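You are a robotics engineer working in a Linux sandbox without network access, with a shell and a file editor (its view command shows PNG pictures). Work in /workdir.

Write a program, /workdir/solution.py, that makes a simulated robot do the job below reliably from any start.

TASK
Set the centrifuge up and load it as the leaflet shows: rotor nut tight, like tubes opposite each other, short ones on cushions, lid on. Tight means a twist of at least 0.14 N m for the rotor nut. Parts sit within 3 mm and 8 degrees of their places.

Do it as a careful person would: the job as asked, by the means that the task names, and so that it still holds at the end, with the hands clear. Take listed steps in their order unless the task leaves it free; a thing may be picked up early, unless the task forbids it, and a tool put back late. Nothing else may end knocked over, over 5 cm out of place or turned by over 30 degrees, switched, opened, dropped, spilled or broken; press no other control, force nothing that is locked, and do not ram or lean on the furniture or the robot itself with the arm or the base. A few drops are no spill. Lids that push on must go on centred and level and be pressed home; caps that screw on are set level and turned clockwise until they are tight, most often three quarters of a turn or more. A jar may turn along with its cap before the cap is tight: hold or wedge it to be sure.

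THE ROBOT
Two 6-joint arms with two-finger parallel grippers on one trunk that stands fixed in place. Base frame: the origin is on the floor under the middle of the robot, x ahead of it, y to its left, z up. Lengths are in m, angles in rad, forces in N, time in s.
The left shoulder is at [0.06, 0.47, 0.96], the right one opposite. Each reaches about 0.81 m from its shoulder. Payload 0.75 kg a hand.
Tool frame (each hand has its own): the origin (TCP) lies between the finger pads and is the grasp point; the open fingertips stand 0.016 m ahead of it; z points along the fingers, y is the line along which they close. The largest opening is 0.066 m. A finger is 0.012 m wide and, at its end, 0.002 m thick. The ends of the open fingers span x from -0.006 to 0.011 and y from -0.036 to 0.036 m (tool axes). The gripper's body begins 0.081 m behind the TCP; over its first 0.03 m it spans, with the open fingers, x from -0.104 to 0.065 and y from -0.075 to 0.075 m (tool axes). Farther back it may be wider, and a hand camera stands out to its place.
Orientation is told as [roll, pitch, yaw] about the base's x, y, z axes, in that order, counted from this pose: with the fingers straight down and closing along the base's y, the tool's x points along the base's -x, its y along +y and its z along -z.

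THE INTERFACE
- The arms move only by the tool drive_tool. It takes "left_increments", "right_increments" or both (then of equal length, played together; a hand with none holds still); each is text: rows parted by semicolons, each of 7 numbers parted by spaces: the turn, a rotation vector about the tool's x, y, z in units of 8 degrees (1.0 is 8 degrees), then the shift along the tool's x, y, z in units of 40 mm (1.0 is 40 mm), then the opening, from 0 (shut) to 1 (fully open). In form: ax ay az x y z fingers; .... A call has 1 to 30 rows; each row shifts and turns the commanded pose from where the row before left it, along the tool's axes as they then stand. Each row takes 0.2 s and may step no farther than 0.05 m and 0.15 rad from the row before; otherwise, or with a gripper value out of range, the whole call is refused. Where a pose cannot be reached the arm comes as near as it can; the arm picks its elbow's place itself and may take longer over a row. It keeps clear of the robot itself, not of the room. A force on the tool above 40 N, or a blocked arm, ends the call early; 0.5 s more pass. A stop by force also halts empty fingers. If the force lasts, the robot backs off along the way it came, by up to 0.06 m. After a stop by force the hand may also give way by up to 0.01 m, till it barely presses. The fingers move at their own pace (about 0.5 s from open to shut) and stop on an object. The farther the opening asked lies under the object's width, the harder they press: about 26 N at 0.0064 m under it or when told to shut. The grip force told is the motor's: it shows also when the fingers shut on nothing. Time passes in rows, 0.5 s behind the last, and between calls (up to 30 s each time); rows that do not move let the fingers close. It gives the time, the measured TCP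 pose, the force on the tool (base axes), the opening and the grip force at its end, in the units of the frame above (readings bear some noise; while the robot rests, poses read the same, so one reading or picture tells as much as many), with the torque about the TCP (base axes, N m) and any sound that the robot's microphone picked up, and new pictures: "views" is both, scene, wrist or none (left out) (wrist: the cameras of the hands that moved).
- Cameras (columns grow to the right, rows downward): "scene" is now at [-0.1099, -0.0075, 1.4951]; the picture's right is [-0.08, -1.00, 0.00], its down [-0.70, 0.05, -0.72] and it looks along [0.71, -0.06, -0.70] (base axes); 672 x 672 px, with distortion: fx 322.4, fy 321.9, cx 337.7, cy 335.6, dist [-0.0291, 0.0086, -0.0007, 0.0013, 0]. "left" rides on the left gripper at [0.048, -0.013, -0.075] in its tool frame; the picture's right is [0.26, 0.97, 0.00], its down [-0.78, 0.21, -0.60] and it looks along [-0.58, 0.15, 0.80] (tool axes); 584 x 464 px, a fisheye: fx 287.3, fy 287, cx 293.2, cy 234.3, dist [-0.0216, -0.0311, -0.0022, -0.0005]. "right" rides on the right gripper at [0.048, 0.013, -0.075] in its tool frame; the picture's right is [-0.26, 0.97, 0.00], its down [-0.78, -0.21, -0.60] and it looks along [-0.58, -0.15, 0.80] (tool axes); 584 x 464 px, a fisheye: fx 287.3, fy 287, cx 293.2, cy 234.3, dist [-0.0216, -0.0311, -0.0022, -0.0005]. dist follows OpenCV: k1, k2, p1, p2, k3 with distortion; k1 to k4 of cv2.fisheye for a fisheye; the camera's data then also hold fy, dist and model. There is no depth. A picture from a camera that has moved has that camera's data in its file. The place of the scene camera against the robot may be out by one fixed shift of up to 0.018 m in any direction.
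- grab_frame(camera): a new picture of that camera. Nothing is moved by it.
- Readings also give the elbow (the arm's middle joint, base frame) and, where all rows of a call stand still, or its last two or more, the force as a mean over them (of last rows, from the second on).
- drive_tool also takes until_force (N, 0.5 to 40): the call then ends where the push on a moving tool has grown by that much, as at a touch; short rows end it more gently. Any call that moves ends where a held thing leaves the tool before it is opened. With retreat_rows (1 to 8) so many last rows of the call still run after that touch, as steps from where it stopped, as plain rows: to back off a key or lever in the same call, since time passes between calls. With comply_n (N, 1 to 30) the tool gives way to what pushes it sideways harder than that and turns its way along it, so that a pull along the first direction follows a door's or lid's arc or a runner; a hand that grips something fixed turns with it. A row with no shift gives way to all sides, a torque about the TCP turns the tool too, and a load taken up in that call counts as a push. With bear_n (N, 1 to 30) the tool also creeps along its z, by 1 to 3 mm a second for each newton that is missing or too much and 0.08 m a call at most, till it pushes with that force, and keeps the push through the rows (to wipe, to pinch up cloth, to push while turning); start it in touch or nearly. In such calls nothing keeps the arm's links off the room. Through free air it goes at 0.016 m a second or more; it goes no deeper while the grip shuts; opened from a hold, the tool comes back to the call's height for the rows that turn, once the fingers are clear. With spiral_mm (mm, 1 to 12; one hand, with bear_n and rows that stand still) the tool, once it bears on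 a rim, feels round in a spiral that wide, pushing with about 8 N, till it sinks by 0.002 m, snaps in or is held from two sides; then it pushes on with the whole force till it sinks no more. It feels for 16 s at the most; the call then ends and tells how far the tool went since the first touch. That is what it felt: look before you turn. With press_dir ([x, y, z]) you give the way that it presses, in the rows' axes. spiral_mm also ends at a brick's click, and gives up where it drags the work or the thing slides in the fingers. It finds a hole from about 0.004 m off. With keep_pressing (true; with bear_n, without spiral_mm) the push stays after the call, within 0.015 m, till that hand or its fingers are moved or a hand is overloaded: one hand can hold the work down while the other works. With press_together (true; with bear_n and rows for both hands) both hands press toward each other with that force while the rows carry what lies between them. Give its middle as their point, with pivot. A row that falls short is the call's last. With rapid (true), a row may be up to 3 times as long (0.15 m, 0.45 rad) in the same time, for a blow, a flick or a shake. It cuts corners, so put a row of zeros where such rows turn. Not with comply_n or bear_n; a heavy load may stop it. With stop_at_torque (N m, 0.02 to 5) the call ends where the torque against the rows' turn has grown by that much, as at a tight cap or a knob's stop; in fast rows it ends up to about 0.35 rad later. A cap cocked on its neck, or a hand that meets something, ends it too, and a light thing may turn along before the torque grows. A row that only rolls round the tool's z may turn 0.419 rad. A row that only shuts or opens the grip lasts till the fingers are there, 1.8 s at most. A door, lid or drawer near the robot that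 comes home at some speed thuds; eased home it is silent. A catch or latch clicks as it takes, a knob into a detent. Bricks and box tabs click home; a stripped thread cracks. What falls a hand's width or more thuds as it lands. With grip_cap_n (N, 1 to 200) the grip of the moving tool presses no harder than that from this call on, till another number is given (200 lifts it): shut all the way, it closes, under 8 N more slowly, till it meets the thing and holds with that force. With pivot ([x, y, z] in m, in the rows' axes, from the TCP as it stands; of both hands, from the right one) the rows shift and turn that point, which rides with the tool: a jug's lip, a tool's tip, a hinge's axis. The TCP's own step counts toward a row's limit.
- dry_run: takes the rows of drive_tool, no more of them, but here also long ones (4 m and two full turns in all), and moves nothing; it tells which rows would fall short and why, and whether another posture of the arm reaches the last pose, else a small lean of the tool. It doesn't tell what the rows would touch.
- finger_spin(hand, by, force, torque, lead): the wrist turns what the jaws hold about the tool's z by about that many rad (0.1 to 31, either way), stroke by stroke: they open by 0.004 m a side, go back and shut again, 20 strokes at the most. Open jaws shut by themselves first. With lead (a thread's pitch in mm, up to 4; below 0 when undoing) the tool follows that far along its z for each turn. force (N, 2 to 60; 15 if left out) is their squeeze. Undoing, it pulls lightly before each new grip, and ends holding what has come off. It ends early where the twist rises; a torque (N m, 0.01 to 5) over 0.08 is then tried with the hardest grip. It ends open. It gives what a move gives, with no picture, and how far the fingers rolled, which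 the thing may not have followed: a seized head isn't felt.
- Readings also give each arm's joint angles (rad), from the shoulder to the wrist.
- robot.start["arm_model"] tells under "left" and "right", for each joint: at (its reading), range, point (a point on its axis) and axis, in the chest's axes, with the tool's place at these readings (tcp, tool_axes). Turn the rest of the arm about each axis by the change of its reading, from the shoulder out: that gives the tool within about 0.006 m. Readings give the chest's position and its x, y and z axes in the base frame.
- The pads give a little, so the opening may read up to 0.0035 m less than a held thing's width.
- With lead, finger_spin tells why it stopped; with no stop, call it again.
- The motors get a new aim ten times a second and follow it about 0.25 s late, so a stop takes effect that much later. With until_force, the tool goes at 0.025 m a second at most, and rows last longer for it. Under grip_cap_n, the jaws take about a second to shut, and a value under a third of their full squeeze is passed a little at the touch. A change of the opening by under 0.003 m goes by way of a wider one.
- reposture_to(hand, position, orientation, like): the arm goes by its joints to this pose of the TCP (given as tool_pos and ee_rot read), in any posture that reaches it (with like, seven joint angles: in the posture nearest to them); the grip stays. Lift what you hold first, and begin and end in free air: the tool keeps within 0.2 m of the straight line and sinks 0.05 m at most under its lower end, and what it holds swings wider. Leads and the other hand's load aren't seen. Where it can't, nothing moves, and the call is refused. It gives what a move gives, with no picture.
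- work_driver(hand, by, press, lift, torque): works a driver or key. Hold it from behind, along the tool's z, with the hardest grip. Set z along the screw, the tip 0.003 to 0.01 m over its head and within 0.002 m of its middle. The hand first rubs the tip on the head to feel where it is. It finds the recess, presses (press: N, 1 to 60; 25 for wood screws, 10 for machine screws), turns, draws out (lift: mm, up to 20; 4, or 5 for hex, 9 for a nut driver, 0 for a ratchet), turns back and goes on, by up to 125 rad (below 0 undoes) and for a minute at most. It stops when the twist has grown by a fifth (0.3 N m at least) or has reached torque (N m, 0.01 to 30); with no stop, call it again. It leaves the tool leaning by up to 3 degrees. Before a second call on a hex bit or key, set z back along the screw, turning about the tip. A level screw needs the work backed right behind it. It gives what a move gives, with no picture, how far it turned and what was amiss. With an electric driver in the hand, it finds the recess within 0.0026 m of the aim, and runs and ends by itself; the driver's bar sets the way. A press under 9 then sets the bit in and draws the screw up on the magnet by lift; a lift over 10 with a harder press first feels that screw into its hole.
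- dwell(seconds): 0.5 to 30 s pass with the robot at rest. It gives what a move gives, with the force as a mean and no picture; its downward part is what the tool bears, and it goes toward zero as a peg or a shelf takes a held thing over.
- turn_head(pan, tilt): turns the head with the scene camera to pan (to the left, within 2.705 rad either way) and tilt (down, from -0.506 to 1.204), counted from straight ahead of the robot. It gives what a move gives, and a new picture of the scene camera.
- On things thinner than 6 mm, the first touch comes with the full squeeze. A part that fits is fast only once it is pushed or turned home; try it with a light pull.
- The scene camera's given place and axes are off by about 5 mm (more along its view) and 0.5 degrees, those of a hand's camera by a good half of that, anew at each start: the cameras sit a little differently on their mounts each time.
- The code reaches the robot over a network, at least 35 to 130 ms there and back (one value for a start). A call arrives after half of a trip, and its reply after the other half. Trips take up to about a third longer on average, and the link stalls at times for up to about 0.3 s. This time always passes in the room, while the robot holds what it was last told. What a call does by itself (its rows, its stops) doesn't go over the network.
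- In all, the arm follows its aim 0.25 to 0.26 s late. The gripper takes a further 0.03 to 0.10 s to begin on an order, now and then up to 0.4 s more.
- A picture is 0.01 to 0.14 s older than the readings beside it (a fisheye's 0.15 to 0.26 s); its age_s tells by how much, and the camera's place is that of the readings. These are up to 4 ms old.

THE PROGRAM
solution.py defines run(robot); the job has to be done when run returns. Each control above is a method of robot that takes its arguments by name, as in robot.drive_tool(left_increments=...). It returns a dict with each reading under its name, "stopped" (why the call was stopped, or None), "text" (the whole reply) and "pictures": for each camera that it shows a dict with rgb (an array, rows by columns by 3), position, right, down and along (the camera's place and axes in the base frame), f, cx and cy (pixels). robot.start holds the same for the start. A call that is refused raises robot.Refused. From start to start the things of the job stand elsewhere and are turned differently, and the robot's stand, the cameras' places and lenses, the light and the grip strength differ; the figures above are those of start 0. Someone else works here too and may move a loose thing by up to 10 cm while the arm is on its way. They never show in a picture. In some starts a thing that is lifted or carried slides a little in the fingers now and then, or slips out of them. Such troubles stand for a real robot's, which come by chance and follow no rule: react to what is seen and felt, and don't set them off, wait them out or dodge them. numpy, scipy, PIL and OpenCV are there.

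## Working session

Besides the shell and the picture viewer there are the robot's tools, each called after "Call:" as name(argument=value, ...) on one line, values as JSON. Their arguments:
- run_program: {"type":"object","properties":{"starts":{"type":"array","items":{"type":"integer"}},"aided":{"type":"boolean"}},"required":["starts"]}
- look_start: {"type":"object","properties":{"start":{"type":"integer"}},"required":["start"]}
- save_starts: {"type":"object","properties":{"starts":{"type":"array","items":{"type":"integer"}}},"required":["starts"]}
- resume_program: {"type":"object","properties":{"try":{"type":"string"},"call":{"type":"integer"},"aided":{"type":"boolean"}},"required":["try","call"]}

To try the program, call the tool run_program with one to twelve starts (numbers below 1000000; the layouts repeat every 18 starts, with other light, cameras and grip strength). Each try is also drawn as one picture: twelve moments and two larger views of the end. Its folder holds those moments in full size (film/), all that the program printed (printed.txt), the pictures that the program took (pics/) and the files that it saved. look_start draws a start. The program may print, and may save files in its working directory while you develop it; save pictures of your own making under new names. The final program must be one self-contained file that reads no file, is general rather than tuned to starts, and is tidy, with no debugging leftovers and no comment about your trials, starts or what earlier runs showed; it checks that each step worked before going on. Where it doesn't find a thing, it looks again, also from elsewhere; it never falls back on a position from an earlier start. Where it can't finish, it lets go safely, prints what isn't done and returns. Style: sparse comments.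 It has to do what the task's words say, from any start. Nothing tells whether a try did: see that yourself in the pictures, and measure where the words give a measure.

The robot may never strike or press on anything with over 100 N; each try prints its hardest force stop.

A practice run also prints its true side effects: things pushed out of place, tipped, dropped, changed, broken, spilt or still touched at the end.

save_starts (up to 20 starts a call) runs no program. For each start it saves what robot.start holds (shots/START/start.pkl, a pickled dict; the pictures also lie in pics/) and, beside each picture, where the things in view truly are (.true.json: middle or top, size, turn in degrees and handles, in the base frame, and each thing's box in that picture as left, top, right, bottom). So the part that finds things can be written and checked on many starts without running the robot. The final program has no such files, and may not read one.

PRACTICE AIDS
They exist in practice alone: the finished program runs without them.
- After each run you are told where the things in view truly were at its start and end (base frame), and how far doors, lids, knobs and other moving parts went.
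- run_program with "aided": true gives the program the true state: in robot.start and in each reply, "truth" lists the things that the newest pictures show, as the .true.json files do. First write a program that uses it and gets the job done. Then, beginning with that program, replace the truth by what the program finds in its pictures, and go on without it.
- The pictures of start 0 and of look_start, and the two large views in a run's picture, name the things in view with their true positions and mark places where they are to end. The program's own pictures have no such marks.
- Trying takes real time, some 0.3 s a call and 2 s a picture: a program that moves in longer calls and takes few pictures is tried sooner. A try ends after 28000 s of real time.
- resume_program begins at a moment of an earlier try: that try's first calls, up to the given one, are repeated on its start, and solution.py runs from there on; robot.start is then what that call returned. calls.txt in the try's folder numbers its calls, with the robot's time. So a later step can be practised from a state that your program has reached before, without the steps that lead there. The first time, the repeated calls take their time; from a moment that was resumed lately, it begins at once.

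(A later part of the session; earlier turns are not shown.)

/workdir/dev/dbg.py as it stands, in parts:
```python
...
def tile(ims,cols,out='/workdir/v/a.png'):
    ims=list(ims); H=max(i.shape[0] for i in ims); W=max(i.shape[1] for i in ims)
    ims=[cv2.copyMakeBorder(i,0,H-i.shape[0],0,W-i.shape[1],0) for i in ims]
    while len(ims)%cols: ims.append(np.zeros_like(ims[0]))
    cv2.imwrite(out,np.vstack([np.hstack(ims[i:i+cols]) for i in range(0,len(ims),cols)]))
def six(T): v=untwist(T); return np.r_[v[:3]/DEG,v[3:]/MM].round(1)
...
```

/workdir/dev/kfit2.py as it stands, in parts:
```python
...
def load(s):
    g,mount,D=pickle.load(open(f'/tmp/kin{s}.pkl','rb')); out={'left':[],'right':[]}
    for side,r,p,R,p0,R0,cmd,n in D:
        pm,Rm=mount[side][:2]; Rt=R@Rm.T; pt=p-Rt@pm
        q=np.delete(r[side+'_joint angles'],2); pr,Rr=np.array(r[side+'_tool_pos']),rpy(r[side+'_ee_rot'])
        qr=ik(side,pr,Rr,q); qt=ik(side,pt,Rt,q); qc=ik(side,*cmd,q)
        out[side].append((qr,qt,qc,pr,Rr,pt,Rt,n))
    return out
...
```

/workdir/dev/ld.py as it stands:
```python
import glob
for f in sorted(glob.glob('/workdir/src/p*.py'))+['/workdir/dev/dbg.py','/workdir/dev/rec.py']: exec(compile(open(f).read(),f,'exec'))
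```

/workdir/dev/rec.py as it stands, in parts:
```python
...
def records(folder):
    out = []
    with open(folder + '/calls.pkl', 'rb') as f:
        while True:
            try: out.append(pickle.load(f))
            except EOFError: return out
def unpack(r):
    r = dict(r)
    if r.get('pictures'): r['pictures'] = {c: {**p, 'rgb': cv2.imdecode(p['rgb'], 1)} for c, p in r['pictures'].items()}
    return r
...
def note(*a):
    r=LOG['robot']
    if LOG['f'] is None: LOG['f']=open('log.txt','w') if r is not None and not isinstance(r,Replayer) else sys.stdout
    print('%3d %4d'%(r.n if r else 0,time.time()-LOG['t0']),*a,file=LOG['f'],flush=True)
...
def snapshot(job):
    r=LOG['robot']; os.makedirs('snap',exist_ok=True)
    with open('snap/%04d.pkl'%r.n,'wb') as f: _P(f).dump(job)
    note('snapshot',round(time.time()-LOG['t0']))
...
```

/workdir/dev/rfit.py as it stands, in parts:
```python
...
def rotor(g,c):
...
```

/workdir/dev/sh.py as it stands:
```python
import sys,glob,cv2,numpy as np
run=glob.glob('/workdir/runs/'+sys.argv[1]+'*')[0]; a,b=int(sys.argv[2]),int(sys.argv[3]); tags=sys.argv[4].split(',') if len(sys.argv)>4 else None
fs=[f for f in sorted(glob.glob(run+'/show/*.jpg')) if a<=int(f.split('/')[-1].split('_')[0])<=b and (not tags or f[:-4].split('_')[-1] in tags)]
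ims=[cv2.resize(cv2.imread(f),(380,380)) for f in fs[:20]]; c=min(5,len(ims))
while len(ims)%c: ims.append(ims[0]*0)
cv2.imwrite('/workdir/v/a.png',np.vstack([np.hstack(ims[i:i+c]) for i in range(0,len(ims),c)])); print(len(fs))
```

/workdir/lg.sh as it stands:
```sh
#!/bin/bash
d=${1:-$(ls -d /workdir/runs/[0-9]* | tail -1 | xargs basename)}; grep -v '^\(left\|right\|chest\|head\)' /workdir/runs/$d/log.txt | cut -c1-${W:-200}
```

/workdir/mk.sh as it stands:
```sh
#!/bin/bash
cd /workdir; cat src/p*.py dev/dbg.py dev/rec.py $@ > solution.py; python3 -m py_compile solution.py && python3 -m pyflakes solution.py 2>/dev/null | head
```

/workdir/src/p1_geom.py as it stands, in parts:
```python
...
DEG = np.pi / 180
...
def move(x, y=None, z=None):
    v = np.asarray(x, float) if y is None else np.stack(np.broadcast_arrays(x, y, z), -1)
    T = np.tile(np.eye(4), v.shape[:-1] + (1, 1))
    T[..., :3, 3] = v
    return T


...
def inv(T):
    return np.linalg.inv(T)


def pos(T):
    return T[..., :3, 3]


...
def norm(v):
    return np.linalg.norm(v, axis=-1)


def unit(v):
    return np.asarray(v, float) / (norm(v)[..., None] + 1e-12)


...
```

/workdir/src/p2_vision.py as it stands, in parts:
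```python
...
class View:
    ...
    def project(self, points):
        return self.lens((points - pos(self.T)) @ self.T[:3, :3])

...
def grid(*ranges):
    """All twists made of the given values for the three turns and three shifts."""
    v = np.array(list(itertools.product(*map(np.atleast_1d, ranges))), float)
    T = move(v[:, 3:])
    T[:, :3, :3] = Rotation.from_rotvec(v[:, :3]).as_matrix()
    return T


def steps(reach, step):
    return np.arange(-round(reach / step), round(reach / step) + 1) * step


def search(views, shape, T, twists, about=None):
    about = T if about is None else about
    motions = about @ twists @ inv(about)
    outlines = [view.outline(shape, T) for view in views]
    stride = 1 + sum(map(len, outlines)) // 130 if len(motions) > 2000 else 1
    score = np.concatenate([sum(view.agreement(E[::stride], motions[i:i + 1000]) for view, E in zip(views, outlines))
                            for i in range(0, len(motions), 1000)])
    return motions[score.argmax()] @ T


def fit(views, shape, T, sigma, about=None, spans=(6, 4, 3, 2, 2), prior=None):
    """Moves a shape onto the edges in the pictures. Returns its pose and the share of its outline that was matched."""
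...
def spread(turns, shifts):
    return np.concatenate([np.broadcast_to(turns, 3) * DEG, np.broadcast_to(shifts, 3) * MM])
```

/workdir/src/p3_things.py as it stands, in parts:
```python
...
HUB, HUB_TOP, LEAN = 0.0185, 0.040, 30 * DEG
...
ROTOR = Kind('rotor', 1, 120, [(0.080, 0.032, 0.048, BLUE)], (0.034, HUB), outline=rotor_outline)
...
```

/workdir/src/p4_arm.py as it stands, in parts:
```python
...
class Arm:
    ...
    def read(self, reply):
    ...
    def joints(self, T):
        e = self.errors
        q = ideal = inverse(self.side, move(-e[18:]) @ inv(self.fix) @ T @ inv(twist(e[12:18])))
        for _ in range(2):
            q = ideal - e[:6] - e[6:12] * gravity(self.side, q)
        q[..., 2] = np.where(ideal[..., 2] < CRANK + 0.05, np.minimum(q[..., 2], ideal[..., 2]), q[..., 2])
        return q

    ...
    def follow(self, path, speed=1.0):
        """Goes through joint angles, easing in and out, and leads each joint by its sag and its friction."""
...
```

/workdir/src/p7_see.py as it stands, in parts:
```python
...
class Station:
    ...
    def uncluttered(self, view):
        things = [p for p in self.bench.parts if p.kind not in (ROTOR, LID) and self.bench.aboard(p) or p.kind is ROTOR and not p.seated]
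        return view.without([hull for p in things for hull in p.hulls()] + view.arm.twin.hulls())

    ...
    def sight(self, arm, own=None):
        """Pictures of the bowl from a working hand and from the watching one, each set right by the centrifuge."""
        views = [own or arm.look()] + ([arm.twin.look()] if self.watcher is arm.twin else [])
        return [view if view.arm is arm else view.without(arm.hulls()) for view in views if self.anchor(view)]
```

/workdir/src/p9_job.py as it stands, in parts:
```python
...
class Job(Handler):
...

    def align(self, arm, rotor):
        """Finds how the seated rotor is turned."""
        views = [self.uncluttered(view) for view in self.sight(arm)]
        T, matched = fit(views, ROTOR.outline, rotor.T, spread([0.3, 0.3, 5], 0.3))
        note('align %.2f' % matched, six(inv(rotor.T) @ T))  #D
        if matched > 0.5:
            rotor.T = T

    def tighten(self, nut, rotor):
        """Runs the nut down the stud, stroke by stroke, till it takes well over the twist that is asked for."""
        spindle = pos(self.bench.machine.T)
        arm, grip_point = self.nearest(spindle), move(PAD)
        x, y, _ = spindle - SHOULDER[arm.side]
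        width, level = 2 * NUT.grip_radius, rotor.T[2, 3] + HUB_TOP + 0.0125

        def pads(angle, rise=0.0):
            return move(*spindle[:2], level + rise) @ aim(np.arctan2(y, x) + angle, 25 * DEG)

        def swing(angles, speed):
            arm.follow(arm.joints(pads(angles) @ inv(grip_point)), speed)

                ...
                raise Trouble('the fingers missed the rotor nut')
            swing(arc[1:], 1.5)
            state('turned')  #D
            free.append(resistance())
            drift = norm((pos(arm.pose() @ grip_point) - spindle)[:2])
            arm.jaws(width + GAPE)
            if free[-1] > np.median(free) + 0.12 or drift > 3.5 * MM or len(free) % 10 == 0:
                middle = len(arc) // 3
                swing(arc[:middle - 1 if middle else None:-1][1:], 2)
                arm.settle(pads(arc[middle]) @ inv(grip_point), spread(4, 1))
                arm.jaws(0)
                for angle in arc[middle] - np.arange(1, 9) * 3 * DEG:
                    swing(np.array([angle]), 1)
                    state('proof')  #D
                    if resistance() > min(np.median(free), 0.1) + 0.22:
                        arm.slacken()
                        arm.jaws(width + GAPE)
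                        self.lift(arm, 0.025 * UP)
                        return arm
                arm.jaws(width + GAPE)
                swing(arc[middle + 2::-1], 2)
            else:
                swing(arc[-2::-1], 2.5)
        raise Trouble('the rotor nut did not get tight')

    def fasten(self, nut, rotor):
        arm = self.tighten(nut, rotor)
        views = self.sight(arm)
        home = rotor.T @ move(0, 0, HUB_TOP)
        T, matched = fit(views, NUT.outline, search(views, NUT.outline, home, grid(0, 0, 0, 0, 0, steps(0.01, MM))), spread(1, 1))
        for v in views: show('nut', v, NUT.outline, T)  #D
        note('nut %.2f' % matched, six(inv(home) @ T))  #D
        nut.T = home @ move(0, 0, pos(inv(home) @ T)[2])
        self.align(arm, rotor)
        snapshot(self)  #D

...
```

```bash
cd /workdir && W=150 ./lg.sh | grep -v "settle" | head -150; cat runs/028_start6/printed.txt | tail
```

```text
 60    2 options damper ring [0.61 0.25 0.74] [(np.float64(0.3), 'l', 'damper ring', [0.426, 0.073, 0.782])]
 62    8 far damper ring left 0.92 0.99 74 [  0.3   0.2  -0.1 610.  250.8 740. ] [-0.  -1.2  0.6]
 62    8   grip 0.3 [  -0.  -165.     0.     5.8    0.    19.3] [ 0.38  0.95  1.09 -0.03  0.85  0.5 ]
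 64   12   near 0.86 74 [-1.  -0.1 -1.8] [ -0.5   1.1   0.4 609.  250.7 738.2]
 68   16   shut 34.5 [-0.2  0.3  0.   0.3  0.5 -1. ]
 69   19 place damper ring 0.0 [ 0.82  0.55  1.38 -0.    0.92  0.4 ]
 74   31   anchor left 0.97 203 [-0.1 -0.1 -0.1  0.3 -1.5 -0.2]
 74   31   anchor right 0.99 220 [ 0.1 -0.2 -0.2  0.2 -0.2  0.6]
 74   31   held 0.87 [55, 21] [ 0.1  0.6 -0.  -1.4  0.2 -0.8] to seat [ -0.2   0.5 -30.1   2.1   0.7  91. ]
 75   33    lower [ 0.2 -0.1 -0.3  0.1 -0.3 75.7] [ 1.6 -0.5  2. ] 0
 76   34    lower [-0.1 -0.1  0.1  0.3  0.  69.1] [ 1.6 -1.7  1.9] 0
 77   35    lower [ 0.1 -0.2  0.1  0.5  0.6 64.7] [ 1.1 -0.7  1.8] 0
 78   35    lower [ 0.2 -0.   0.  -0.8  0.6 57.5] [ 1.  -1.5  2.5] 0
 79   36    lower [-0.1  0.  -0.  -0.1 -0.5 50.4] [ 0.3 -0.9  1.6] 0
 80   37    lower [-0.1 -0.1 -0.1  0.4  0.3 48.1] [ 0.7 -0.5  1.5] 0
 81   38    lower [ 0.2 -0.1 -0.1 -0.3 -0.8 42.9] [ 1.7 -1.4  1.3] 0
 82   39    lower [ 0.   0.1  0.1 -0.2 -0.6 36.1] [ 0.3 -1.8  2.3] 0
 83   40    lower [-0.2 -0.1 -0.  -0.7 -0.7 29.8] [ 0.8 -1.3  2.2] 0
 84   41    lower [ 0.1  0.1 -0.  -0.8 -0.5 22.3] [-0.8  1.2  1.1] 0
 85   41    lower [-0.  -0.1  0.1 -0.3  0.1 15.5] [ 1.5 -0.5  1.3] 0
 86   43    lower [-0.   0.2  0.  -0.8 -0.3  8. ] [-1.2  0.9  2.3] 0
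 87   43    lower [-0.1 -0.2 -0.1 -0.1 -0.6  1.7] [ 0.4 -0.6  3.7] 0
 89   46   anchor left 0.93 104 [-0.2  0.2  0.3 -0.2 -1.9  0.7]
 89   46   anchor right 0.99 128 [-0.1  0.   0.1 -0.3 -0.2 -0.4]
 89   47   slid 0.62 0.67 [ 0.6  0.2 -0.2  0.   0.  -0.1]
 89   47   held 0.62 [56, 22] [ 0.7 -2.3 -0.2  0.   0.2  0.8] to seat [ -1.8  -2.1 -30.    0.6  -0.6   2.4]
 94   53   anchor left 0.98 228 [ 0.1 -0.1 -0.2 -0.2  4.2 -1.1]
 94   54   anchor right 0.99 207 [ 0.1 -0.  -0.1  0.4  0.5  0.1]
 94   54   after 0.64 [74, 74] [ -0.6  -1.  -30.    0.2  -0.1   0.8] [0.02 0.03 0.79]
 94   54 snapshot 54
 94   55 options rotor [0.43 0.41 0.74] [(np.float64(0.1), 'l', 'rotor', [0.426, 0.073, 0.792])]
 96   60 far rotor left 0.94 0.89 266 [ -0.2   0.6   7.  433.9 410.2 742.6] [ 0.4 -0.6 -1.2]
 96   61   grip 0.1 [ -46.6 -173.9    0.     3.7   -0.    45.5] [ 0.12  0.44  1.95  0.12  0.73 -0.24]
 98   65   near 0.83 229 [ 0.5 -0.4 -0.5] [ -0.2   0.4   6.9 434.3 409.8 742.1]
102   69   shut 34.5 [-0.   0.  -0.   0.1  0.5 -0.4]
103   72 place rotor 0.0 [ 0.79  0.74  0.93  0.11  1.45 -0.2 ]
108   86   anchor left 0.93 14 [ 0.   0.3  0.3  0.4 -1.4  1. ]
108   86   anchor right 1.0 193 [ 0.  -0.3 -0.   0.1  0.2  0.6]
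108   87   held 0.78 [184] [-0.   0.   0.1 -0.2  0.3  0.2] to seat [ -0.    0.  -60.2   0.5  -1.5  74.8]
108   87   watched 0.87 [128] [-0.2 -0.   0.   0.3 -0.1  0.9] to seat [ -0.2   0.1 -60.2   0.6  -1.8  75.7]
109   89    lower [-0.1  0.4 -0.3 -1.  -0.2 60.4] [ 1.5 -2.1 -1.6] 0
110   90    lower [ 0.1  0.2  0.1 -1.7 -0.4 54.2] [ 7.3 -7.9 -3.1] 0
111   91    lower [-0.2 -0.1 -0.1 -0.2 -0.  48.8] [ 1.7 -1.3 -1. ] 0
112   92    lower [ 0.  -0.2 -0.2  0.2 -0.3 45.6] [ 0.4 -1.6 -1.6] 2
113   93    lower [-0.2 -0.3 -0.   0.9 -0.5 41.4] [ 1.7 -1.7 -1.2] 2
114   94    lower [-0.2 -0.3  0.   0.6  0.  39.6] [ 0.8 -1.1 -0.4] 3
115   95    lower [ 0.2  0.1  0.1 -1.2  0.3 39.5] [-6.3  5.4 -3.7] 3
116   96    lower [ 0.   0.1  0.1 -0.2 -0.3 39.5] [-2.8  2.4 -3.1] 3
117   97    lower [-0.3 -0.1  0.  -0.1 -0.7 35.9] [ 0.9 -1.1 -2.2] 3
118   98    lower [-0.1 -0.2 -0.1 -0.2 -0.7 29.4] [ 1.7 -1.2 -1.7] 1
119  100    lower [-0.   0.1 -0.  -0.6 -0.8 22.9] [-0.6 -0.4 -1.8] 0
120  101    lower [ 0.   0.1  0.1 -0.1 -0.8 16.7] [ 0.7 -0.6 -1.2] 0
121  102    lower [ 0.1  0.1  0.2 -0.1 -0.7 10.4] [-0.9 -0.3 -0.5] 0
122  104    lower [ 0.  -0.  -0.1 -0.2 -0.7  2.2] [-0.1 -1.7 -2. ] 0
124  107   anchor left 1.0 46 [-0.1 -0.2 -0.1 -0.3 -2.   2.3]
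124  107   anchor right 1.0 151 [-0.   0.  -0.  -0.2  0.1 -0.2]
124  108   slid 0.74 0.73 [-0. -0. -0. -0.  0.  0.]
124  108   held 0.74 [186, 145] [-0.8  0.  -0.1 -0.1 -0.1  0.5] to seat [  0.6  -0.9 -60.    0.5   0.    4. ]
129  115   anchor left 0.98 128 [-0.   0.3  0.1 -0.7  2.1 -3.2]
129  116   anchor right 1.0 180 [ 0.  0. -0. -0.  0. -0.]
129  116   after 0.87 [244, 251] [  0.2  -0.3 -60.2   0.3  -0.    0.3] [0.05 0.03 0.35]
129  116 snapshot 116
131  119   anchor left 0.9 345 [ 0.1 -0.2  0.1  0.5  0.6  0.2]
131  119   anchor right 0.92 423 [ 0.   0.   0.  -0.2 -0.   0. ]
131  120 align 0.86 [ 0.1 -0.2 -0.   0.   0.1  0.3]
131  121 options rotor nut [0.37 0.26 0.74] [(np.float64(0.1), 'l', 'rotor nut', [0.426, 0.073, 0.839])]
133  128 far rotor nut left 1.00 0.97 87 [ -1.3   0.5   0.1 369.7 258.6 743.3] [ 0.9  1.6 -0. ]
133  130   grip 0.1 [-109.6 -142.8    0.     3.7    0.    22.5] [ 0.55  0.48  1.98  0.14  0.64 -0.73]
135  133   near 0.86 87 [-0.9 -0.3 -1.3] [ -1.6   1.1  -0.5 368.9 258.3 742. ]
139  137   shut 26.0 [-0.1  0.2  0.3 -0.1 -0.2 -0.2]
140  140 place rotor nut 0.1 [ 0.79  0.74  0.99  0.11  1.38 -0.71]
144  149   anchor left 0.88 276 [ 0.1  0.2 -0.1 -0.4 -1.3  0.7]
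144  149   anchor right 0.92 403 [-0.  -0.  -0.   0.   0.2  0.3]
144  150   slid 0.70 0.72 [ 0.5 -0.2 -0.   0.1  0.  -0.1]
144  150   held 0.70 [66, 15] [ 1.   0.2 -0.   0.7  0.2 -1.5] to seat [ -0.1   0.7 -45.5   0.4  -0.6  34.2]
145  152    lower [ 0.1  0.1 -0.3 -0.9 -1.9 17.6] [ 1.3 -0.4  2.1] 0
146  153    lower [-0.2 -0.2 -0.   0.8 -0.8 11.8] [ 0.2 -1.7  1.9] 0
147  155    lower [ 0.   0.1  0.1 -0.8 -0.4 10. ] [ 3.2 -4.9 -0.8] 0
148  156    lower [-0.2 -0.1 -0.1 -0.2 -1.   9.9] [ 1.2 -3.2  2.1] 0
149  158    lower [-0.2 -0.   0.1 -0.4 -1.   9.7] [-5.1  3.8 -0.2] 0
150  160    lower [-0.1 -0.   0.1 -0.3 -0.7  9.8] [-4.   0.8  1.6] 0
151  161    lower [-0.2 -0.1  0.1 -0.1 -1.   9.4] [-0.6 -1.7  7.4] 3
152  163    lower [ 0.2  0.4  0.1 -1.  -0.7  7.7] [-7.5  3.9 -0.1] 2
153  165    lower [-0.2 -0.  -0.2 -0.9 -1.4  0.3] [ 0.7 -3.  10.8] 0
154  167    lower [-0.2 -0.1 -0.2 -0.8 -1.4  0.1] [-0.5 -1.8 14.9] 3
155  169    lower [-0.3 -0.1 -0.2 -0.8 -1.4  0.1] [-3.4  1.  12.4] 6
156  171    lower [-0.2 -0.1  0.2 -0.9 -1.5  0.1] [-6.   4.6 10.8] 9
158  174   anchor left 0.93 231 [-0.  -0.2 -0.1 -0.3  0.9 -0. ]
158  174   anchor right 0.94 321 [ 0.1 -0.   0.1  0.   0.5  0. ]
158  174   slid 0.64 0.68 [ 0.4 -0.2  0.  -0.  -0.1  0. ]
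158  174   held 0.64 [68, 11] [ 0.7 -0.5 -0.   0.2  0.  -0.2] to seat [ -0.7   0.5 -44.8  -0.2   0.4  -0.1]
163  183   anchor left 0.88 313 [-0.1 -0.2  0.3 -0.1 -0.1 -0.9]
163  183   anchor right 0.93 382 [-0.   0.  -0.   0.1 -0.2 -0.1]
163  184   after 0.87 [87, 87] [ -0.6   0.5 -45.   -0.2   0.1  -0.1] [-0.2   0.15 -0.08]
163  184 snapshot 184
163  184 arc left [ 70.  60.  50.  40.  30.  20.  10.   0. -10. -20. -30. -40. -50. -60. -70.]
168  195   anchor left 0.91 265 [ 0.1  0.1 -0.2 -0.3 -0.6  1.2]
168  195   anchor right 0.91 339 [ 0.1 -0.2 -0.  -0.7  0.2  0.3]
173  203 gripped [0.6 0.6 0.1] 70.0 [-1.9 -1.3  5.6] [0.15 0.09 0.03] -0.05 27.0
174  213 turned [-2.   1.3 -0.4] -69.9 [-8.5  6.5  2.2] [-0.01 -0.07  0.13] 0.10 27.0
177  219 gripped [-0.4  0.  -1.2] 70.4 [-1.9  1.9  3.4] [0.12 0.18 0.01] -0.07 27.3
178  228 turned [-2.1  1.1 -2.1] -70.0 [-11.3   7.7   3. ] [-0.01 -0.18  0.1 ] 0.03 27.3
183  235 gripped [0.1 0.3 0.3] 69.9 [-0.7 -1.   3.9] [0.   0.12 0.08] 0.06 26.6
184  242 turned [-1.7  1.5 -0.6] -70.0 [-10.1   7.9   3.8] [-0.01 -0.1   0.13] 0.09 26.6
188  249 gripped [ 0.5  0.6 -0.5] 70.1 [ 1.1 -4.  -0.2] [-0.06 -0.09  0.01] 0.05 27.2
189  256 turned [-2.2  1.3 -1.4] -69.9 [-9.3  6.8  0.7] [-0.04 -0.11  0.11] 0.06 27.2
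193  261 gripped [ 0.3  0.5 -0.3] 70.0 [-2.5  4.1 -0.9] [-0.08 -0.13 -0.08] -0.02 27.4
194  267 turned [-2.   1.2 -1.5] -69.8 [-9.5  6.1  0.1] [-0.09 -0.16  0.12] 0.04 27.3
198  272 gripped [-0.3  0.1 -0.2] 70.0 [ 1.3 -2.9  0.9] [0.13 0.07 0.03] -0.04 26.8
199  279 turned [-1.6  1.9 -1.3] -70.1 [-11.    8.    2.3] [-0.09 -0.13  0.12] 0.05 26.7
202  284 gripped [-0.3  0.2 -1.3] 70.1 [-3.6  6.3  0.7] [-0.2   0.01 -0.1 ] -0.02 27.1
203  292 turned [-1.8  2.  -2.2] -70.1 [-6.5  5.1 -0.3] [-0.1  -0.22  0.09] -0.02 27.1
207  297 gripped [0.2 0.1 0.5] 70.1 [-0.6 -2.2  0.8] [0.06 0.1  0.02] -0.02 27.3
208  303 turned [-2.2  0.8 -0.3] -70.0 [-8.6  6.   2.3] [ 0.06 -0.03  0.1 ] 0.10 27.0
212  308 gripped [ 0.6  0.6 -1.4] 70.2 [ 1.6 -3.3 -1. ] [0.01 0.04 0.04] 0.03 26.8
213  315 turned [-2.2  1.4 -2.5] -70.1 [-9.   6.2 -0.3] [-0.14 -0.16  0.11] 0.02 26.4
217  321 gripped [ 0.2  0.6 -0.6] 69.9 [-5.9  6.1  1.1] [-0.18 -0.15 -0.12] -0.01 27.6
218  328 turned [-2.1  1.4 -1.2] -70.2 [-10.    7.3   1.3] [ 0.02 -0.18  0.09] 0.02 27.6
222  335 proof [ 0.1 -0.1 -0.5] 16.5 [ 3.3 -3.9  0. ] [ 0.36 -0.01  0.05] -0.10 27.0
223  337 proof [-0.1 -0.2 -0.8] 13.5 [ 4.1 -3.5  0.3] [ 0.34 -0.08  0.02] -0.13 27.0
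224  338 proof [-0.4 -0.1 -0.7] 10.7 [ 2.9 -5.3 -1. ] [ 0.11 -0.15  0.03] -0.05 27.0
225  340 proof [-0.6 -0.2 -0.4] 7.6 [ 1.3 -3.1 -7.4] [ 0.15 -0.2   0.02] -0.09 27.3
226  341 proof [-0.6 -0.4 -0.5] 5.4 [ 3.4 -4.2 -0.3] [0.13 0.15 0.05] 0.05 26.6
227  343 proof [-0.6 -0.3 -0.7] 2.0 [ 3.4 -4.9 -0.5] [0.09 0.17 0.04] 0.07 26.6
228  345 proof [-0.7 -0.3 -0.7] -0.8 [ 2.8 -4.5 -2. ] [0.1  0.09 0.05] 0.05 26.6
229  346 proof [-1.  -0.3 -0.7] -4.1 [  1.9  -1.6 -11.4] [ 0.04 -0.14  0.01] -0.05 26.6
232  350 gripped [-0.9 -0.2 -0.3] 69.8 [-3.7  5.6  4.5] [ 0.07  0.07 -0.06] -0.10 26.9
233  358 turned [-1.5  2.7 -1. ] -70.2 [-8.5  4.6  1.1] [ 0.06 -0.2   0.07] 0.00 26.9
236  363 gripped [-1.4 -0.2 -0.9] 69.8 [-2.9  5.1 -0.4] [-0.2   0.03 -0.09] -0.01 27.3
237  370 turned [-1.2  3.1 -1.6] -70.4 [-7.8  4.6  1. ] [-0.01 -0.18  0.11] 0.04 27.3
240  375 gripped [-1.3 -0.4 -0.3] 70.0 [-3.8  5.3  3. ] [ 0.04  0.03 -0.01] -0.03 27.5
241  383 turned [-1.4  2.9 -1.1] -70.1 [-7.1  5.2  0.8] [-0.01 -0.26  0.08] -0.03 27.5
245  388 gripped [ 0.3  0.3 -0.7] 69.8 [-3.1  3.2  1.1] [-0.08  0.07  0.  ] 0.02 26.7
246  398 turned [-1.9  1.5 -1.1] -70.3 [-8.4  5.9 -0.3] [ 0.03 -0.17  0.09] 0.03 26.7
249  404 gripped [-0.5  0.  -0.9] 70.2 [-2.4  4.8  2. ] [0.01 0.08 0.02] 0.00 27.2
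250  414 turned [-1.6  2.2 -1.6] -70.0 [-7.7  5.4  0.4] [ 0.1  -0.06  0.09] 0.09 27.2
253  419 gripped [-0.9 -0.1 -0.1] 69.9 [-3.2  6.3  2.5] [-0.05 -0.16 -0.09] -0.04 26.9
254  429 turned [-3.8 -1.7 -0.4] -69.8 [-7.5  1.5 -0.6] [-0.04 -0.11  0.18] 0.13 26.9
258  437 proof [ 0.3 -0.4 -0.3] 18.3 [ 5.  -5.9 -1.9] [0.45 0.   0.38] 0.20 26.3
259  440 proof [ 0.4 -0.6 -0.4] 16.0 [ 4.6 -5.   0.4] [0.26 0.1  0.45] 0.37 26.3
264  447   anchor left 0.95 283 [-0.8  5.7 -3.2 -8.6  0.5 -0.5]
264  447   anchor right 0.65 344 [ 0.   0.  -0.   0.  -0.  -0.1]
264  448 nut 0.87 [ 0.1  0.7  0.  -0.4  0.2  1.4]
266  451   anchor left 0.93 288 [-0.1 -0.   0.  -0.  -0.2  0.1]
266  451   anchor right 0.64 338 [-0.  -0.  -0.   0.1 -0.   0.1]
266  452 align 0.64 [-0.1 -0.1  0.   0.  -0.1 -0. ]
266  452 snapshot 452
266  457 options sleeve [0.32 0.47 0.75] [(np.float64(0.1), 'l', 'sleeve', [0.497, 0.033, 0.778])]
268  465 far sleeve left 1.00 0.95 58 [  1.8  -2.2  -1.3 320.9 470.1 745.2] [-2.5 -0.9 -0.5]
268  466   grip 0.1 [  0.  175.    0.   -1.7   0.   73.3] [-0.01  0.1   2.37  0.06  0.69  0.05]
```

```bash
cd /workdir && cat > dev/tr.py <<'EOF'
exec(open('/workdir/dev/ld.py').read())
run=glob.glob('/workdir/runs/'+sys.argv[1]+'*')[0]; R=records(run); names=sys.argv[2].split(','); off=int(sys.argv[3]) if len(sys.argv)>3 else 0
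last={}
for i,(name,kw,r) in enumerate(R):
    for t in r.get('truth') or []:
        if any(n in t['name'] for n in names):
            key=json.dumps({k:v for k,v in t.items() if 'box' not in k})
            if key not in last: last[key]=1; print(i+off,key[:260])
EOF
python3 dev/tr.py 028 rotor,centrifuge 58 | tail -12; python3 dev/sh.py 028 264 266
```

```text
115 {"name": "rotor", "centre": [0.432, 0.071, 0.854], "size": [0.152, 0.171, 0.046], "yaw": 151.0, "tilt": 0, "foot_top_z": [0.83, 0.877]}
116 {"name": "rotor", "centre": [0.433, 0.07, 0.854], "size": [0.152, 0.171, 0.046], "yaw": 151.0, "tilt": 0, "foot_top_z": [0.831, 0.877]}
117 {"name": "rotor", "centre": [0.433, 0.07, 0.85], "size": [0.152, 0.171, 0.046], "yaw": 151.0, "tilt": 0, "foot_top_z": [0.827, 0.874]}
118 {"name": "rotor", "centre": [0.433, 0.07, 0.844], "size": [0.152, 0.171, 0.046], "yaw": 150.0, "tilt": 0, "foot_top_z": [0.82, 0.867]}
119 {"name": "rotor", "centre": [0.432, 0.07, 0.837], "size": [0.152, 0.171, 0.046], "yaw": 151.0, "tilt": 0, "foot_top_z": [0.814, 0.86]}
120 {"name": "rotor", "centre": [0.433, 0.07, 0.831], "size": [0.152, 0.171, 0.046], "yaw": 151.0, "tilt": 0, "foot_top_z": [0.808, 0.854]}
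121 {"name": "rotor", "centre": [0.433, 0.07, 0.825], "size": [0.152, 0.171, 0.046], "yaw": 151.0, "tilt": 0, "foot_top_z": [0.801, 0.848]}
122 {"name": "rotor", "centre": [0.433, 0.07, 0.816], "size": [0.152, 0.171, 0.046], "yaw": 151.0, "tilt": 0, "foot_top_z": [0.793, 0.839]}
125 {"name": "rotor", "centre": [0.432, 0.07, 0.815], "size": [0.152, 0.171, 0.046], "yaw": 151.0, "tilt": 0, "foot_top_z": [0.792, 0.838]}
126 {"name": "rotor", "centre": [0.433, 0.07, 0.815], "size": [0.152, 0.171, 0.046], "yaw": 151.0, "tilt": 0, "foot_top_z": [0.792, 0.838]}
176 {"name": "rotor", "centre": [0.432, 0.07, 0.815], "size": [0.152, 0.171, 0.046], "yaw": 156.0, "tilt": 0, "foot_top_z": [0.792, 0.838]}
186 {"name": "rotor", "centre": [0.432, 0.07, 0.815], "size": [0.152, 0.171, 0.046], "yaw": 157.0, "tilt": 0, "foot_top_z": [0.792, 0.838]}
6
```

View /workdir/v/a.png

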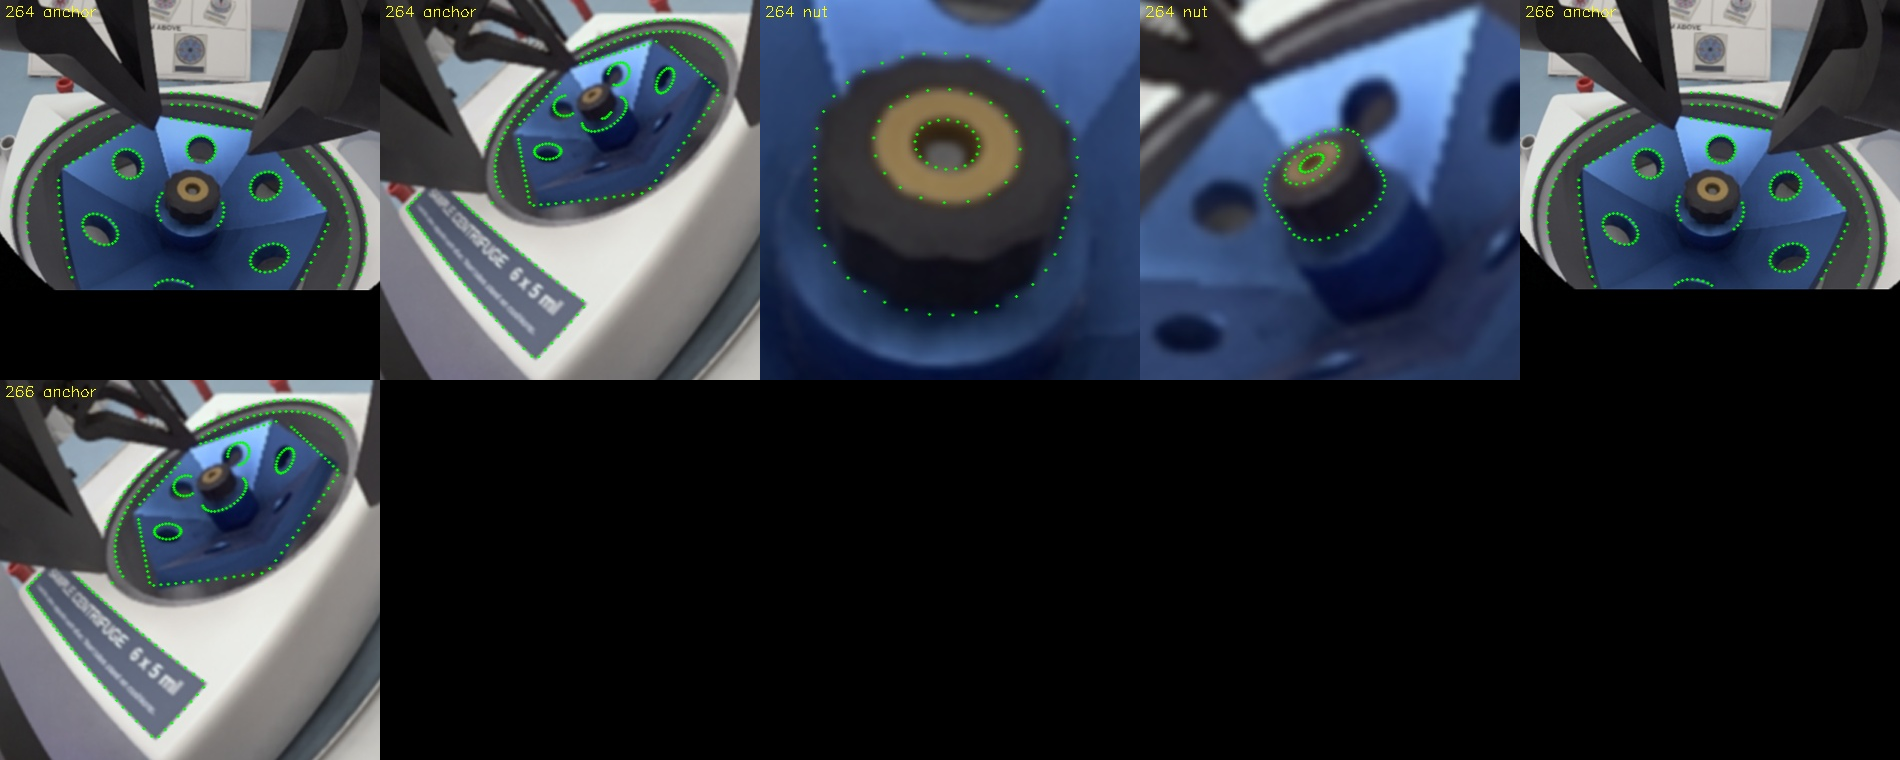

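```bash
cd /workdir && cat > /tmp/a.py <<'EOF'
exec(open('/workdir/dev/ld.py').read())
R=records('/workdir/runs/025_start6')
ims=[]
for i,(name,kw,r) in enumerate(R[:58]):
    if name=='grab_frame' and kw['camera']!='scene':
        p=unpack(r)['pictures'][kw['camera']]; v=View(p)
        uv=v.project(np.array([[0.82,0.07,0.9]]))[0]; d=norm(pos(v.T)-[0.82,0.07,0.9])
        if 120<uv[0]<470 and 100<uv[1]<370: print(i,uv,d); ims.append((d,p['rgb'][::-1,::-1,::-1]))
ims.sort(key=lambda x:x[0])
tile([cv2.resize(i[1],None,fx=1.6,fy=1.6,interpolation=cv2.INTER_CUBIC) for i in ims[:2]],2)
EOF
python3 /tmp/a.py; grep -i -A3 "place" runs/025_start6/*.txt | head -10; python3 -c "
import json;d=json.load(open('/workdir/shots/0/pics/000_scene.true.json'));print(d.keys()); print([ (k,v) for k,v in d.items() if k!='things'])" | cut -c1-1500
```

```text
7 [394.55 368.56] 0.5715891793937321
23 [151.12 359.12] 0.558016442410078
runs/025_start6/log.txt: 68  197 place damper ring 0.0 [ 0.82  0.55  1.38 -0.01  0.92  0.42]
runs/025_start6/log.txt- 73  213   anchor left 0.97 200 [-0.1 -0.  -0.  -0.  -1.3  0.1]
runs/025_start6/log.txt- 73  214   held 0.84 [56] [-0.5  1.   0.2 -1.2  0.1 -1.5] to seat [  0.8   1.  -29.9   2.1  -0.7  89.5]
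runs/025_start6/log.txt- 74  215    lower [-0.1 -0.   0.2  0.2 -1.9 74.4] [ 1.5 -1.1  1.8] 0
--
runs/025_start6/log.txt:126  272 place rotor 0.0 [ 0.79  0.74  0.92  0.11  1.46 -0.2 ]
runs/025_start6/log.txt-129  278   anchor left 0.93 14 [ 0.1  0.3  0.3  0.8 -1.8  1. ]
runs/025_start6/log.txt-132  283 relocate 0.0 [  0.    0.  179.1 -32.3 -31.7   0. ]
runs/025_start6/log.txt-135  291 relocate 0.52 [  -0.5   -0.1    0.3  -94.6 -111.1   -1.5]
--
dict_keys(['time_s', 'things'])
[('time_s', 0.0)]
```

View /workdir/v/a.png

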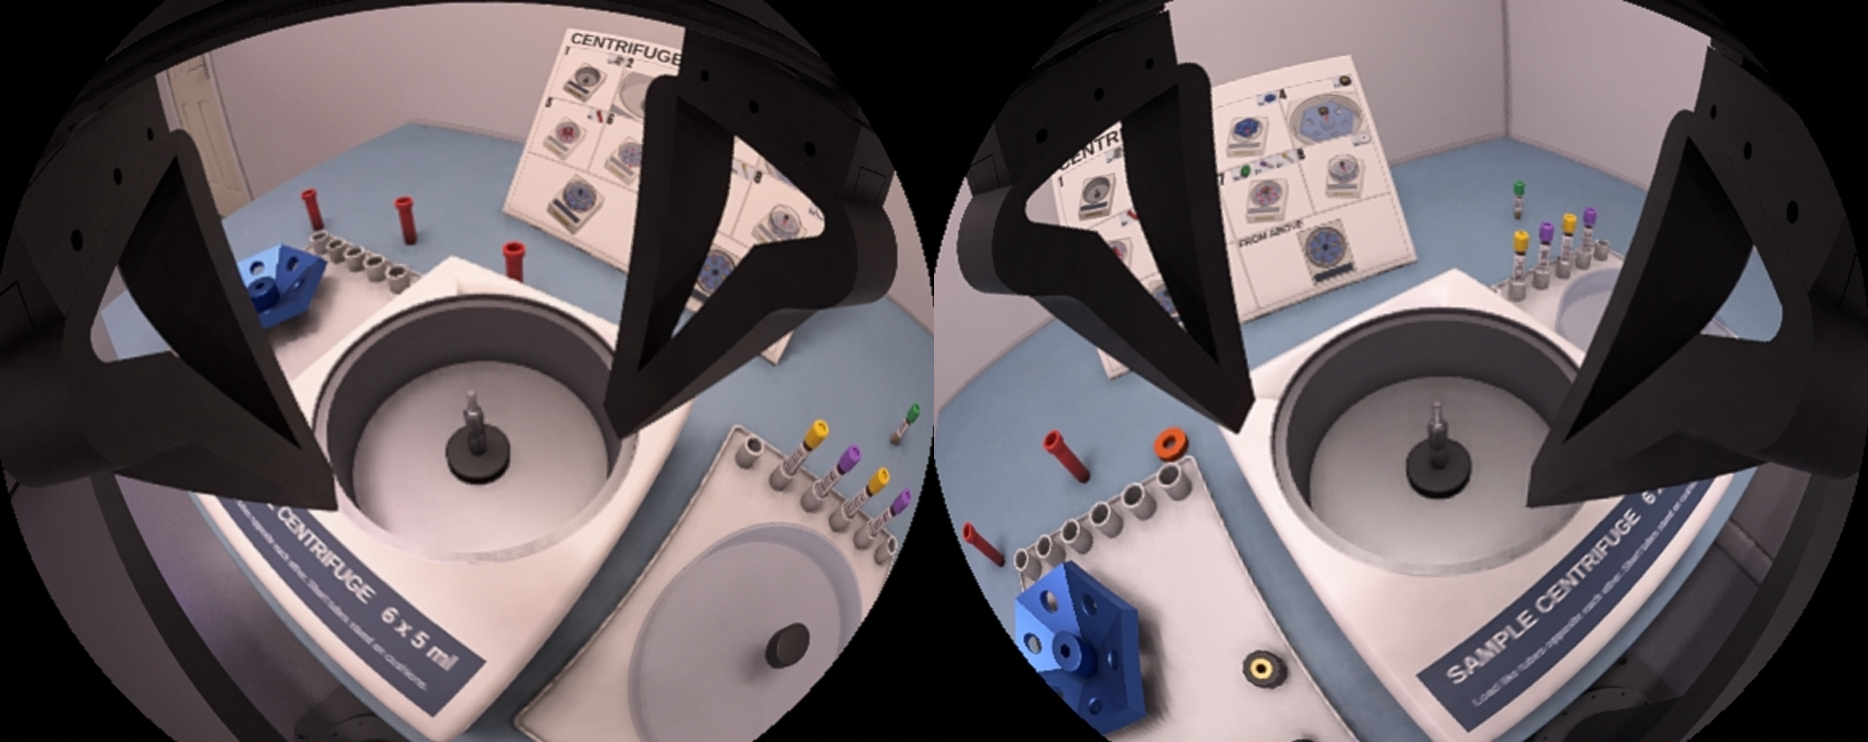

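```bash
cd /workdir && ls -t v | head -40; ls pics | head
```

```text
a.png
b.png
m1.png
m0.png
```

```bash
cd /workdir && cat > /tmp/a.py <<'EOF'
exec(open('/workdir/dev/ld.py').read())
for run in sorted(glob.glob('/workdir/runs/00[2-8]*')):
    print(run,len(glob.glob(run+'/pics/*.png')), os.listdir(run)[:8])
best=[]
for f in glob.glob('/workdir/runs/00[2-8]*/pics/*.json'):
    if 'true' in f or 'scene' in f: continue
    d=json.load(open(f))
    if 'position' not in d: continue
    p=np.array(d['position']); a=np.array(d['along']); t=np.array([0.82,0.0,0.85])-p
    if unit(t)@a>0.75: best.append((norm(t),f))
print(sorted(best)[:6])
EOF
python3 /tmp/a.py
```

```text
/workdir/runs/002_start1 3 ['pics']
/workdir/runs/003_start1 18 ['film', 'calls.txt', 'solution.py', 'printed.txt', 'pics', 'log.pkl', 'film.png']
/workdir/runs/004_start1 31 ['film', 'calls.txt', 'solution.py', 'printed.txt', 'pics', 'log.pkl', 'film.png']
/workdir/runs/005_start2 51 ['film', 'calls.txt', 'solution.py', 'printed.txt', 'pics', 'log.pkl', 'film.png']
/workdir/runs/005_start3 54 ['film', 'calls.txt', 'solution.py', 'printed.txt', 'pics', 'log.pkl', 'film.png']
/workdir/runs/005_start7 51 ['film', 'calls.txt', 'solution.py', 'printed.txt', 'pics', 'log.pkl', 'film.png']
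/workdir/runs/006_start1 11 ['film', 'calls.txt', 'solution.py', 'printed.txt', 'pics', 'log.pkl', 'film.png']
/workdir/runs/007_start1 32 ['film', 'calls.txt', 'solution.py', 'printed.txt', 'pics', 'log.pkl', 'film.png']
/workdir/runs/008_start10 58 ['film', 'calls.txt', 'solution.py', 'printed.txt', 'pics', 'log.pkl', 'film.png']
[(np.float64(0.317905268908837), '/workdir/runs/003_start1/pics/010_right.json'), (np.float64(0.32484921117343046), '/workdir/runs/008_start10/pics/041_left.json'), (np.float64(0.3327250065744984), '/workdir/runs/006_start1/pics/057_right.json'), (np.float64(0.3333315766620378), '/workdir/runs/003_start1/pics/008_right.json'), (np.float64(0.3397380755817634), '/workdir/runs/003_start1/pics/006_right.json'), (np.float64(0.34579817813285246), '/workdir/runs/006_start1/pics/054_right.json')]
```

```bash
cd /workdir && python3 -c "
import cv2,numpy as np
fs=['runs/003_start1/pics/010_right.png','runs/003_start1/pics/008_right.png']
cv2.imwrite('v/a.png',np.hstack([cv2.resize(cv2.imread(f)[::-1,::-1],None,fx=1.7,fy=1.7,interpolation=cv2.INTER_CUBIC) for f in fs]))"
```

```text
(no output)
```

View /workdir/v/a.png

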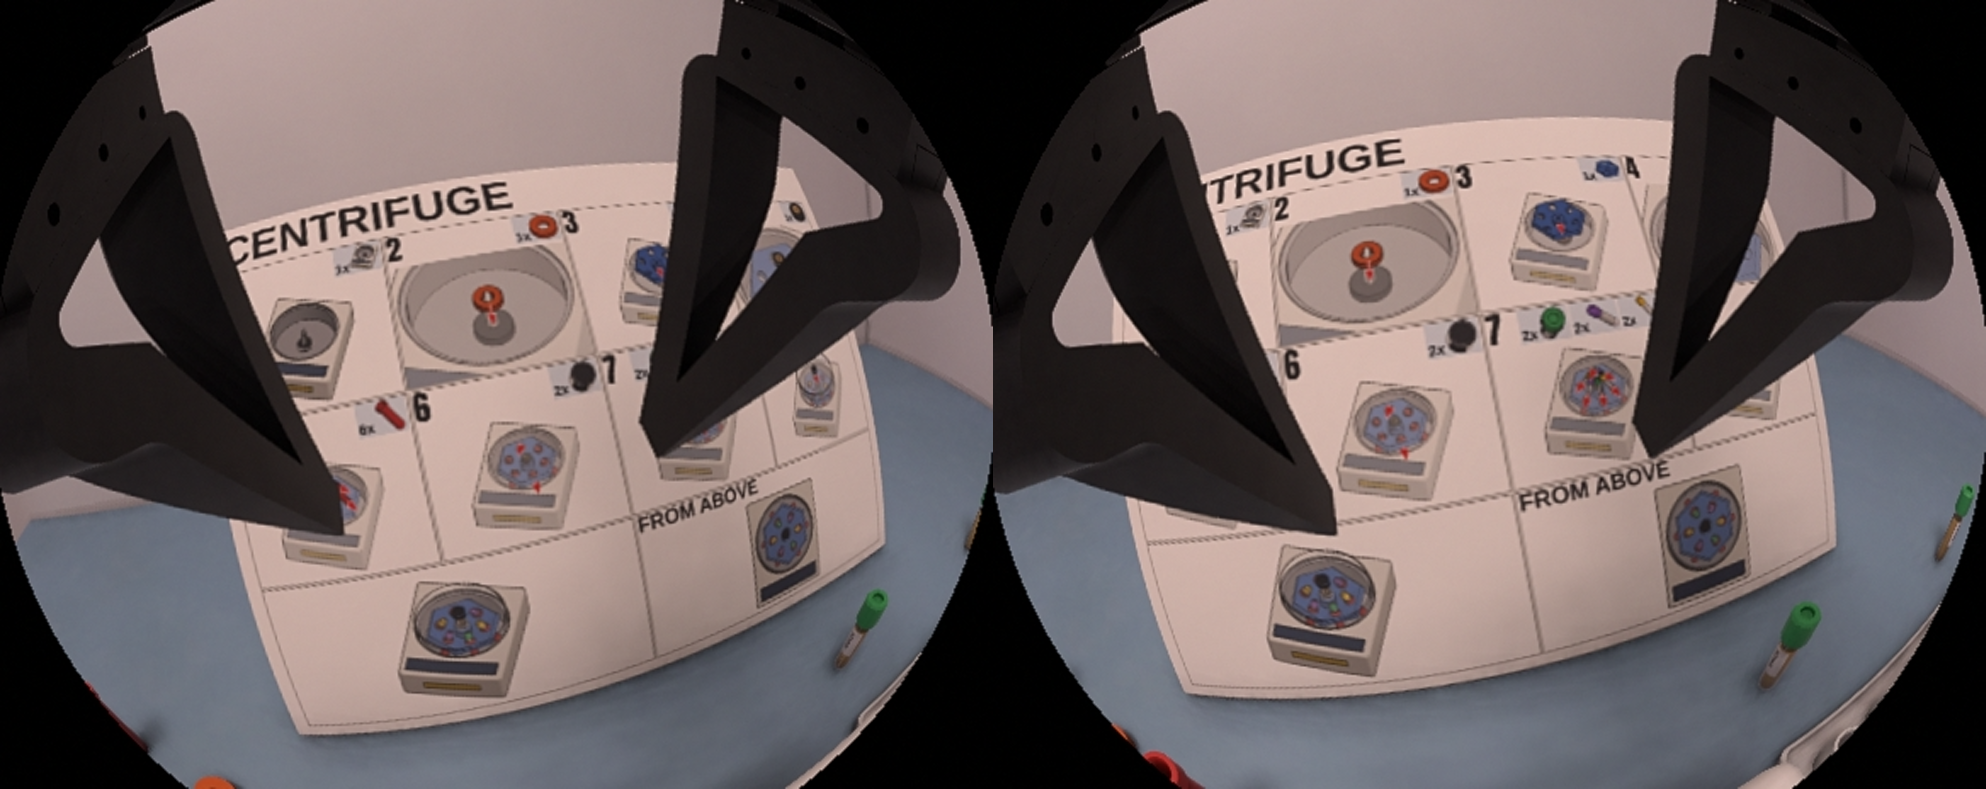

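```bash
cd /workdir && free -g | head -2; df -h /workdir | tail -1; du -sh runs; cat > /tmp/a.py <<'EOF'
exec(open('/workdir/dev/ld.py').read())
R=records('/workdir/runs/028_start6'); print(len(R)+57)
for n,kw,r in R[-3:]: print(n,str(kw)[:150],r['clock'],r['stopped'])
EOF
python3 /tmp/a.py; ls runs/028_start6/pics | wc -l
```

```text
               total        used        free      shared  buff/cache   available
Mem:               3           0           3           0           0           3
/dev/vda        252G  2.7G   79G   4% /
939M	runs
279
drive_tool {'left_increments': '-0.056356 0.088044 0.123388 -0.152945 -0.067303 0.200041 0.000000; -0.086952 -0.170293 0.448803 -0.418301 -0.356599 0.016234 0.00 502.6 None
drive_tool {'left_increments': '-0.027941 0.114814 -0.081735 0.359348 0.000186 0.456653 0.000000; -0.032879 0.006584 -0.036863 0.235491 -0.042869 0.473871 0.0000 503.7 None
70Traceback (most recent call last):
  File "/tmp/a.py", line 3, in <module>
    for n,kw,r in R[-3:]: print(n,str(kw)[:150],r['clock'],r['stopped'])
                                                ~^^^^^^^^^
KeyError: 'clock'
```

```bash
cd /workdir && python3 - <<'EOF'
p='src/p9_job.py'; s=open(p).read()
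a=s.index("    def align("); b=s.index("    def tighten(")
s=s[:a]+'''    def align(self, arm, rotor):
        """Finds how the rotor is turned on its spindle. Returns the pictures."""
        rotor.seated = False
        views = self.sight(arm)
        rotor.seated = True
        clear = [self.uncluttered(view) for view in views]
        T = search(clear, ROTOR.outline, rotor.T, grid(0, 0, steps(30 * DEG, DEG), 0, 0, 0))
        T, matched = fit(clear, ROTOR.outline, T, spread([0.3, 0.3, 5], 0.3))
        note('align %.2f' % matched, six(inv(rotor.T) @ T))  #D
        if matched > 0.5:
            rotor.T = T
        return views

'''+s[b:]
s=s.replace('''        views = self.sight(arm)
        home = rotor.T @ move(0, 0, HUB_TOP)''','''        views = self.align(arm, rotor)
        home = rotor.T @ move(0, 0, HUB_TOP)''')
s=s.replace('''        self.align(arm, rotor)
        snapshot(self)  #D''','''        snapshot(self)  #D''')
s=s.replace("""        def swing(angles, speed):
            arm.follow(arm.joints(pads(angles) @ inv(grip_point)), speed)""","""        def swing(angles, speed, rise=0.0):
            arm.follow(arm.joints(pads(angles, rise) @ inv(grip_point)), speed)""")
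s=s.replace("swing(arc[:middle - 1 if middle else None:-1][1:], 2)","swing(arc[:middle - 1 if middle else None:-1][1:], 2, 0.004)")
s=s.replace("swing(arc[middle + 2::-1], 2)","swing(arc[middle + 2::-1], 2, 0.004)")
s=s.replace("swing(arc[-2::-1], 2.5)","swing(arc[-2::-1], 2, 0.004)")
open(p,'w').write(s)
p='src/p2_vision.py'; s=open(p).read()
s=s.replace("""    about = T if about is None else about
    motions""","""    about = T if about is None else about
    if not views:
        return T
    motions""")
open(p,'w').write(s)
EOF
./mk.sh
```

```text
(no output)
```

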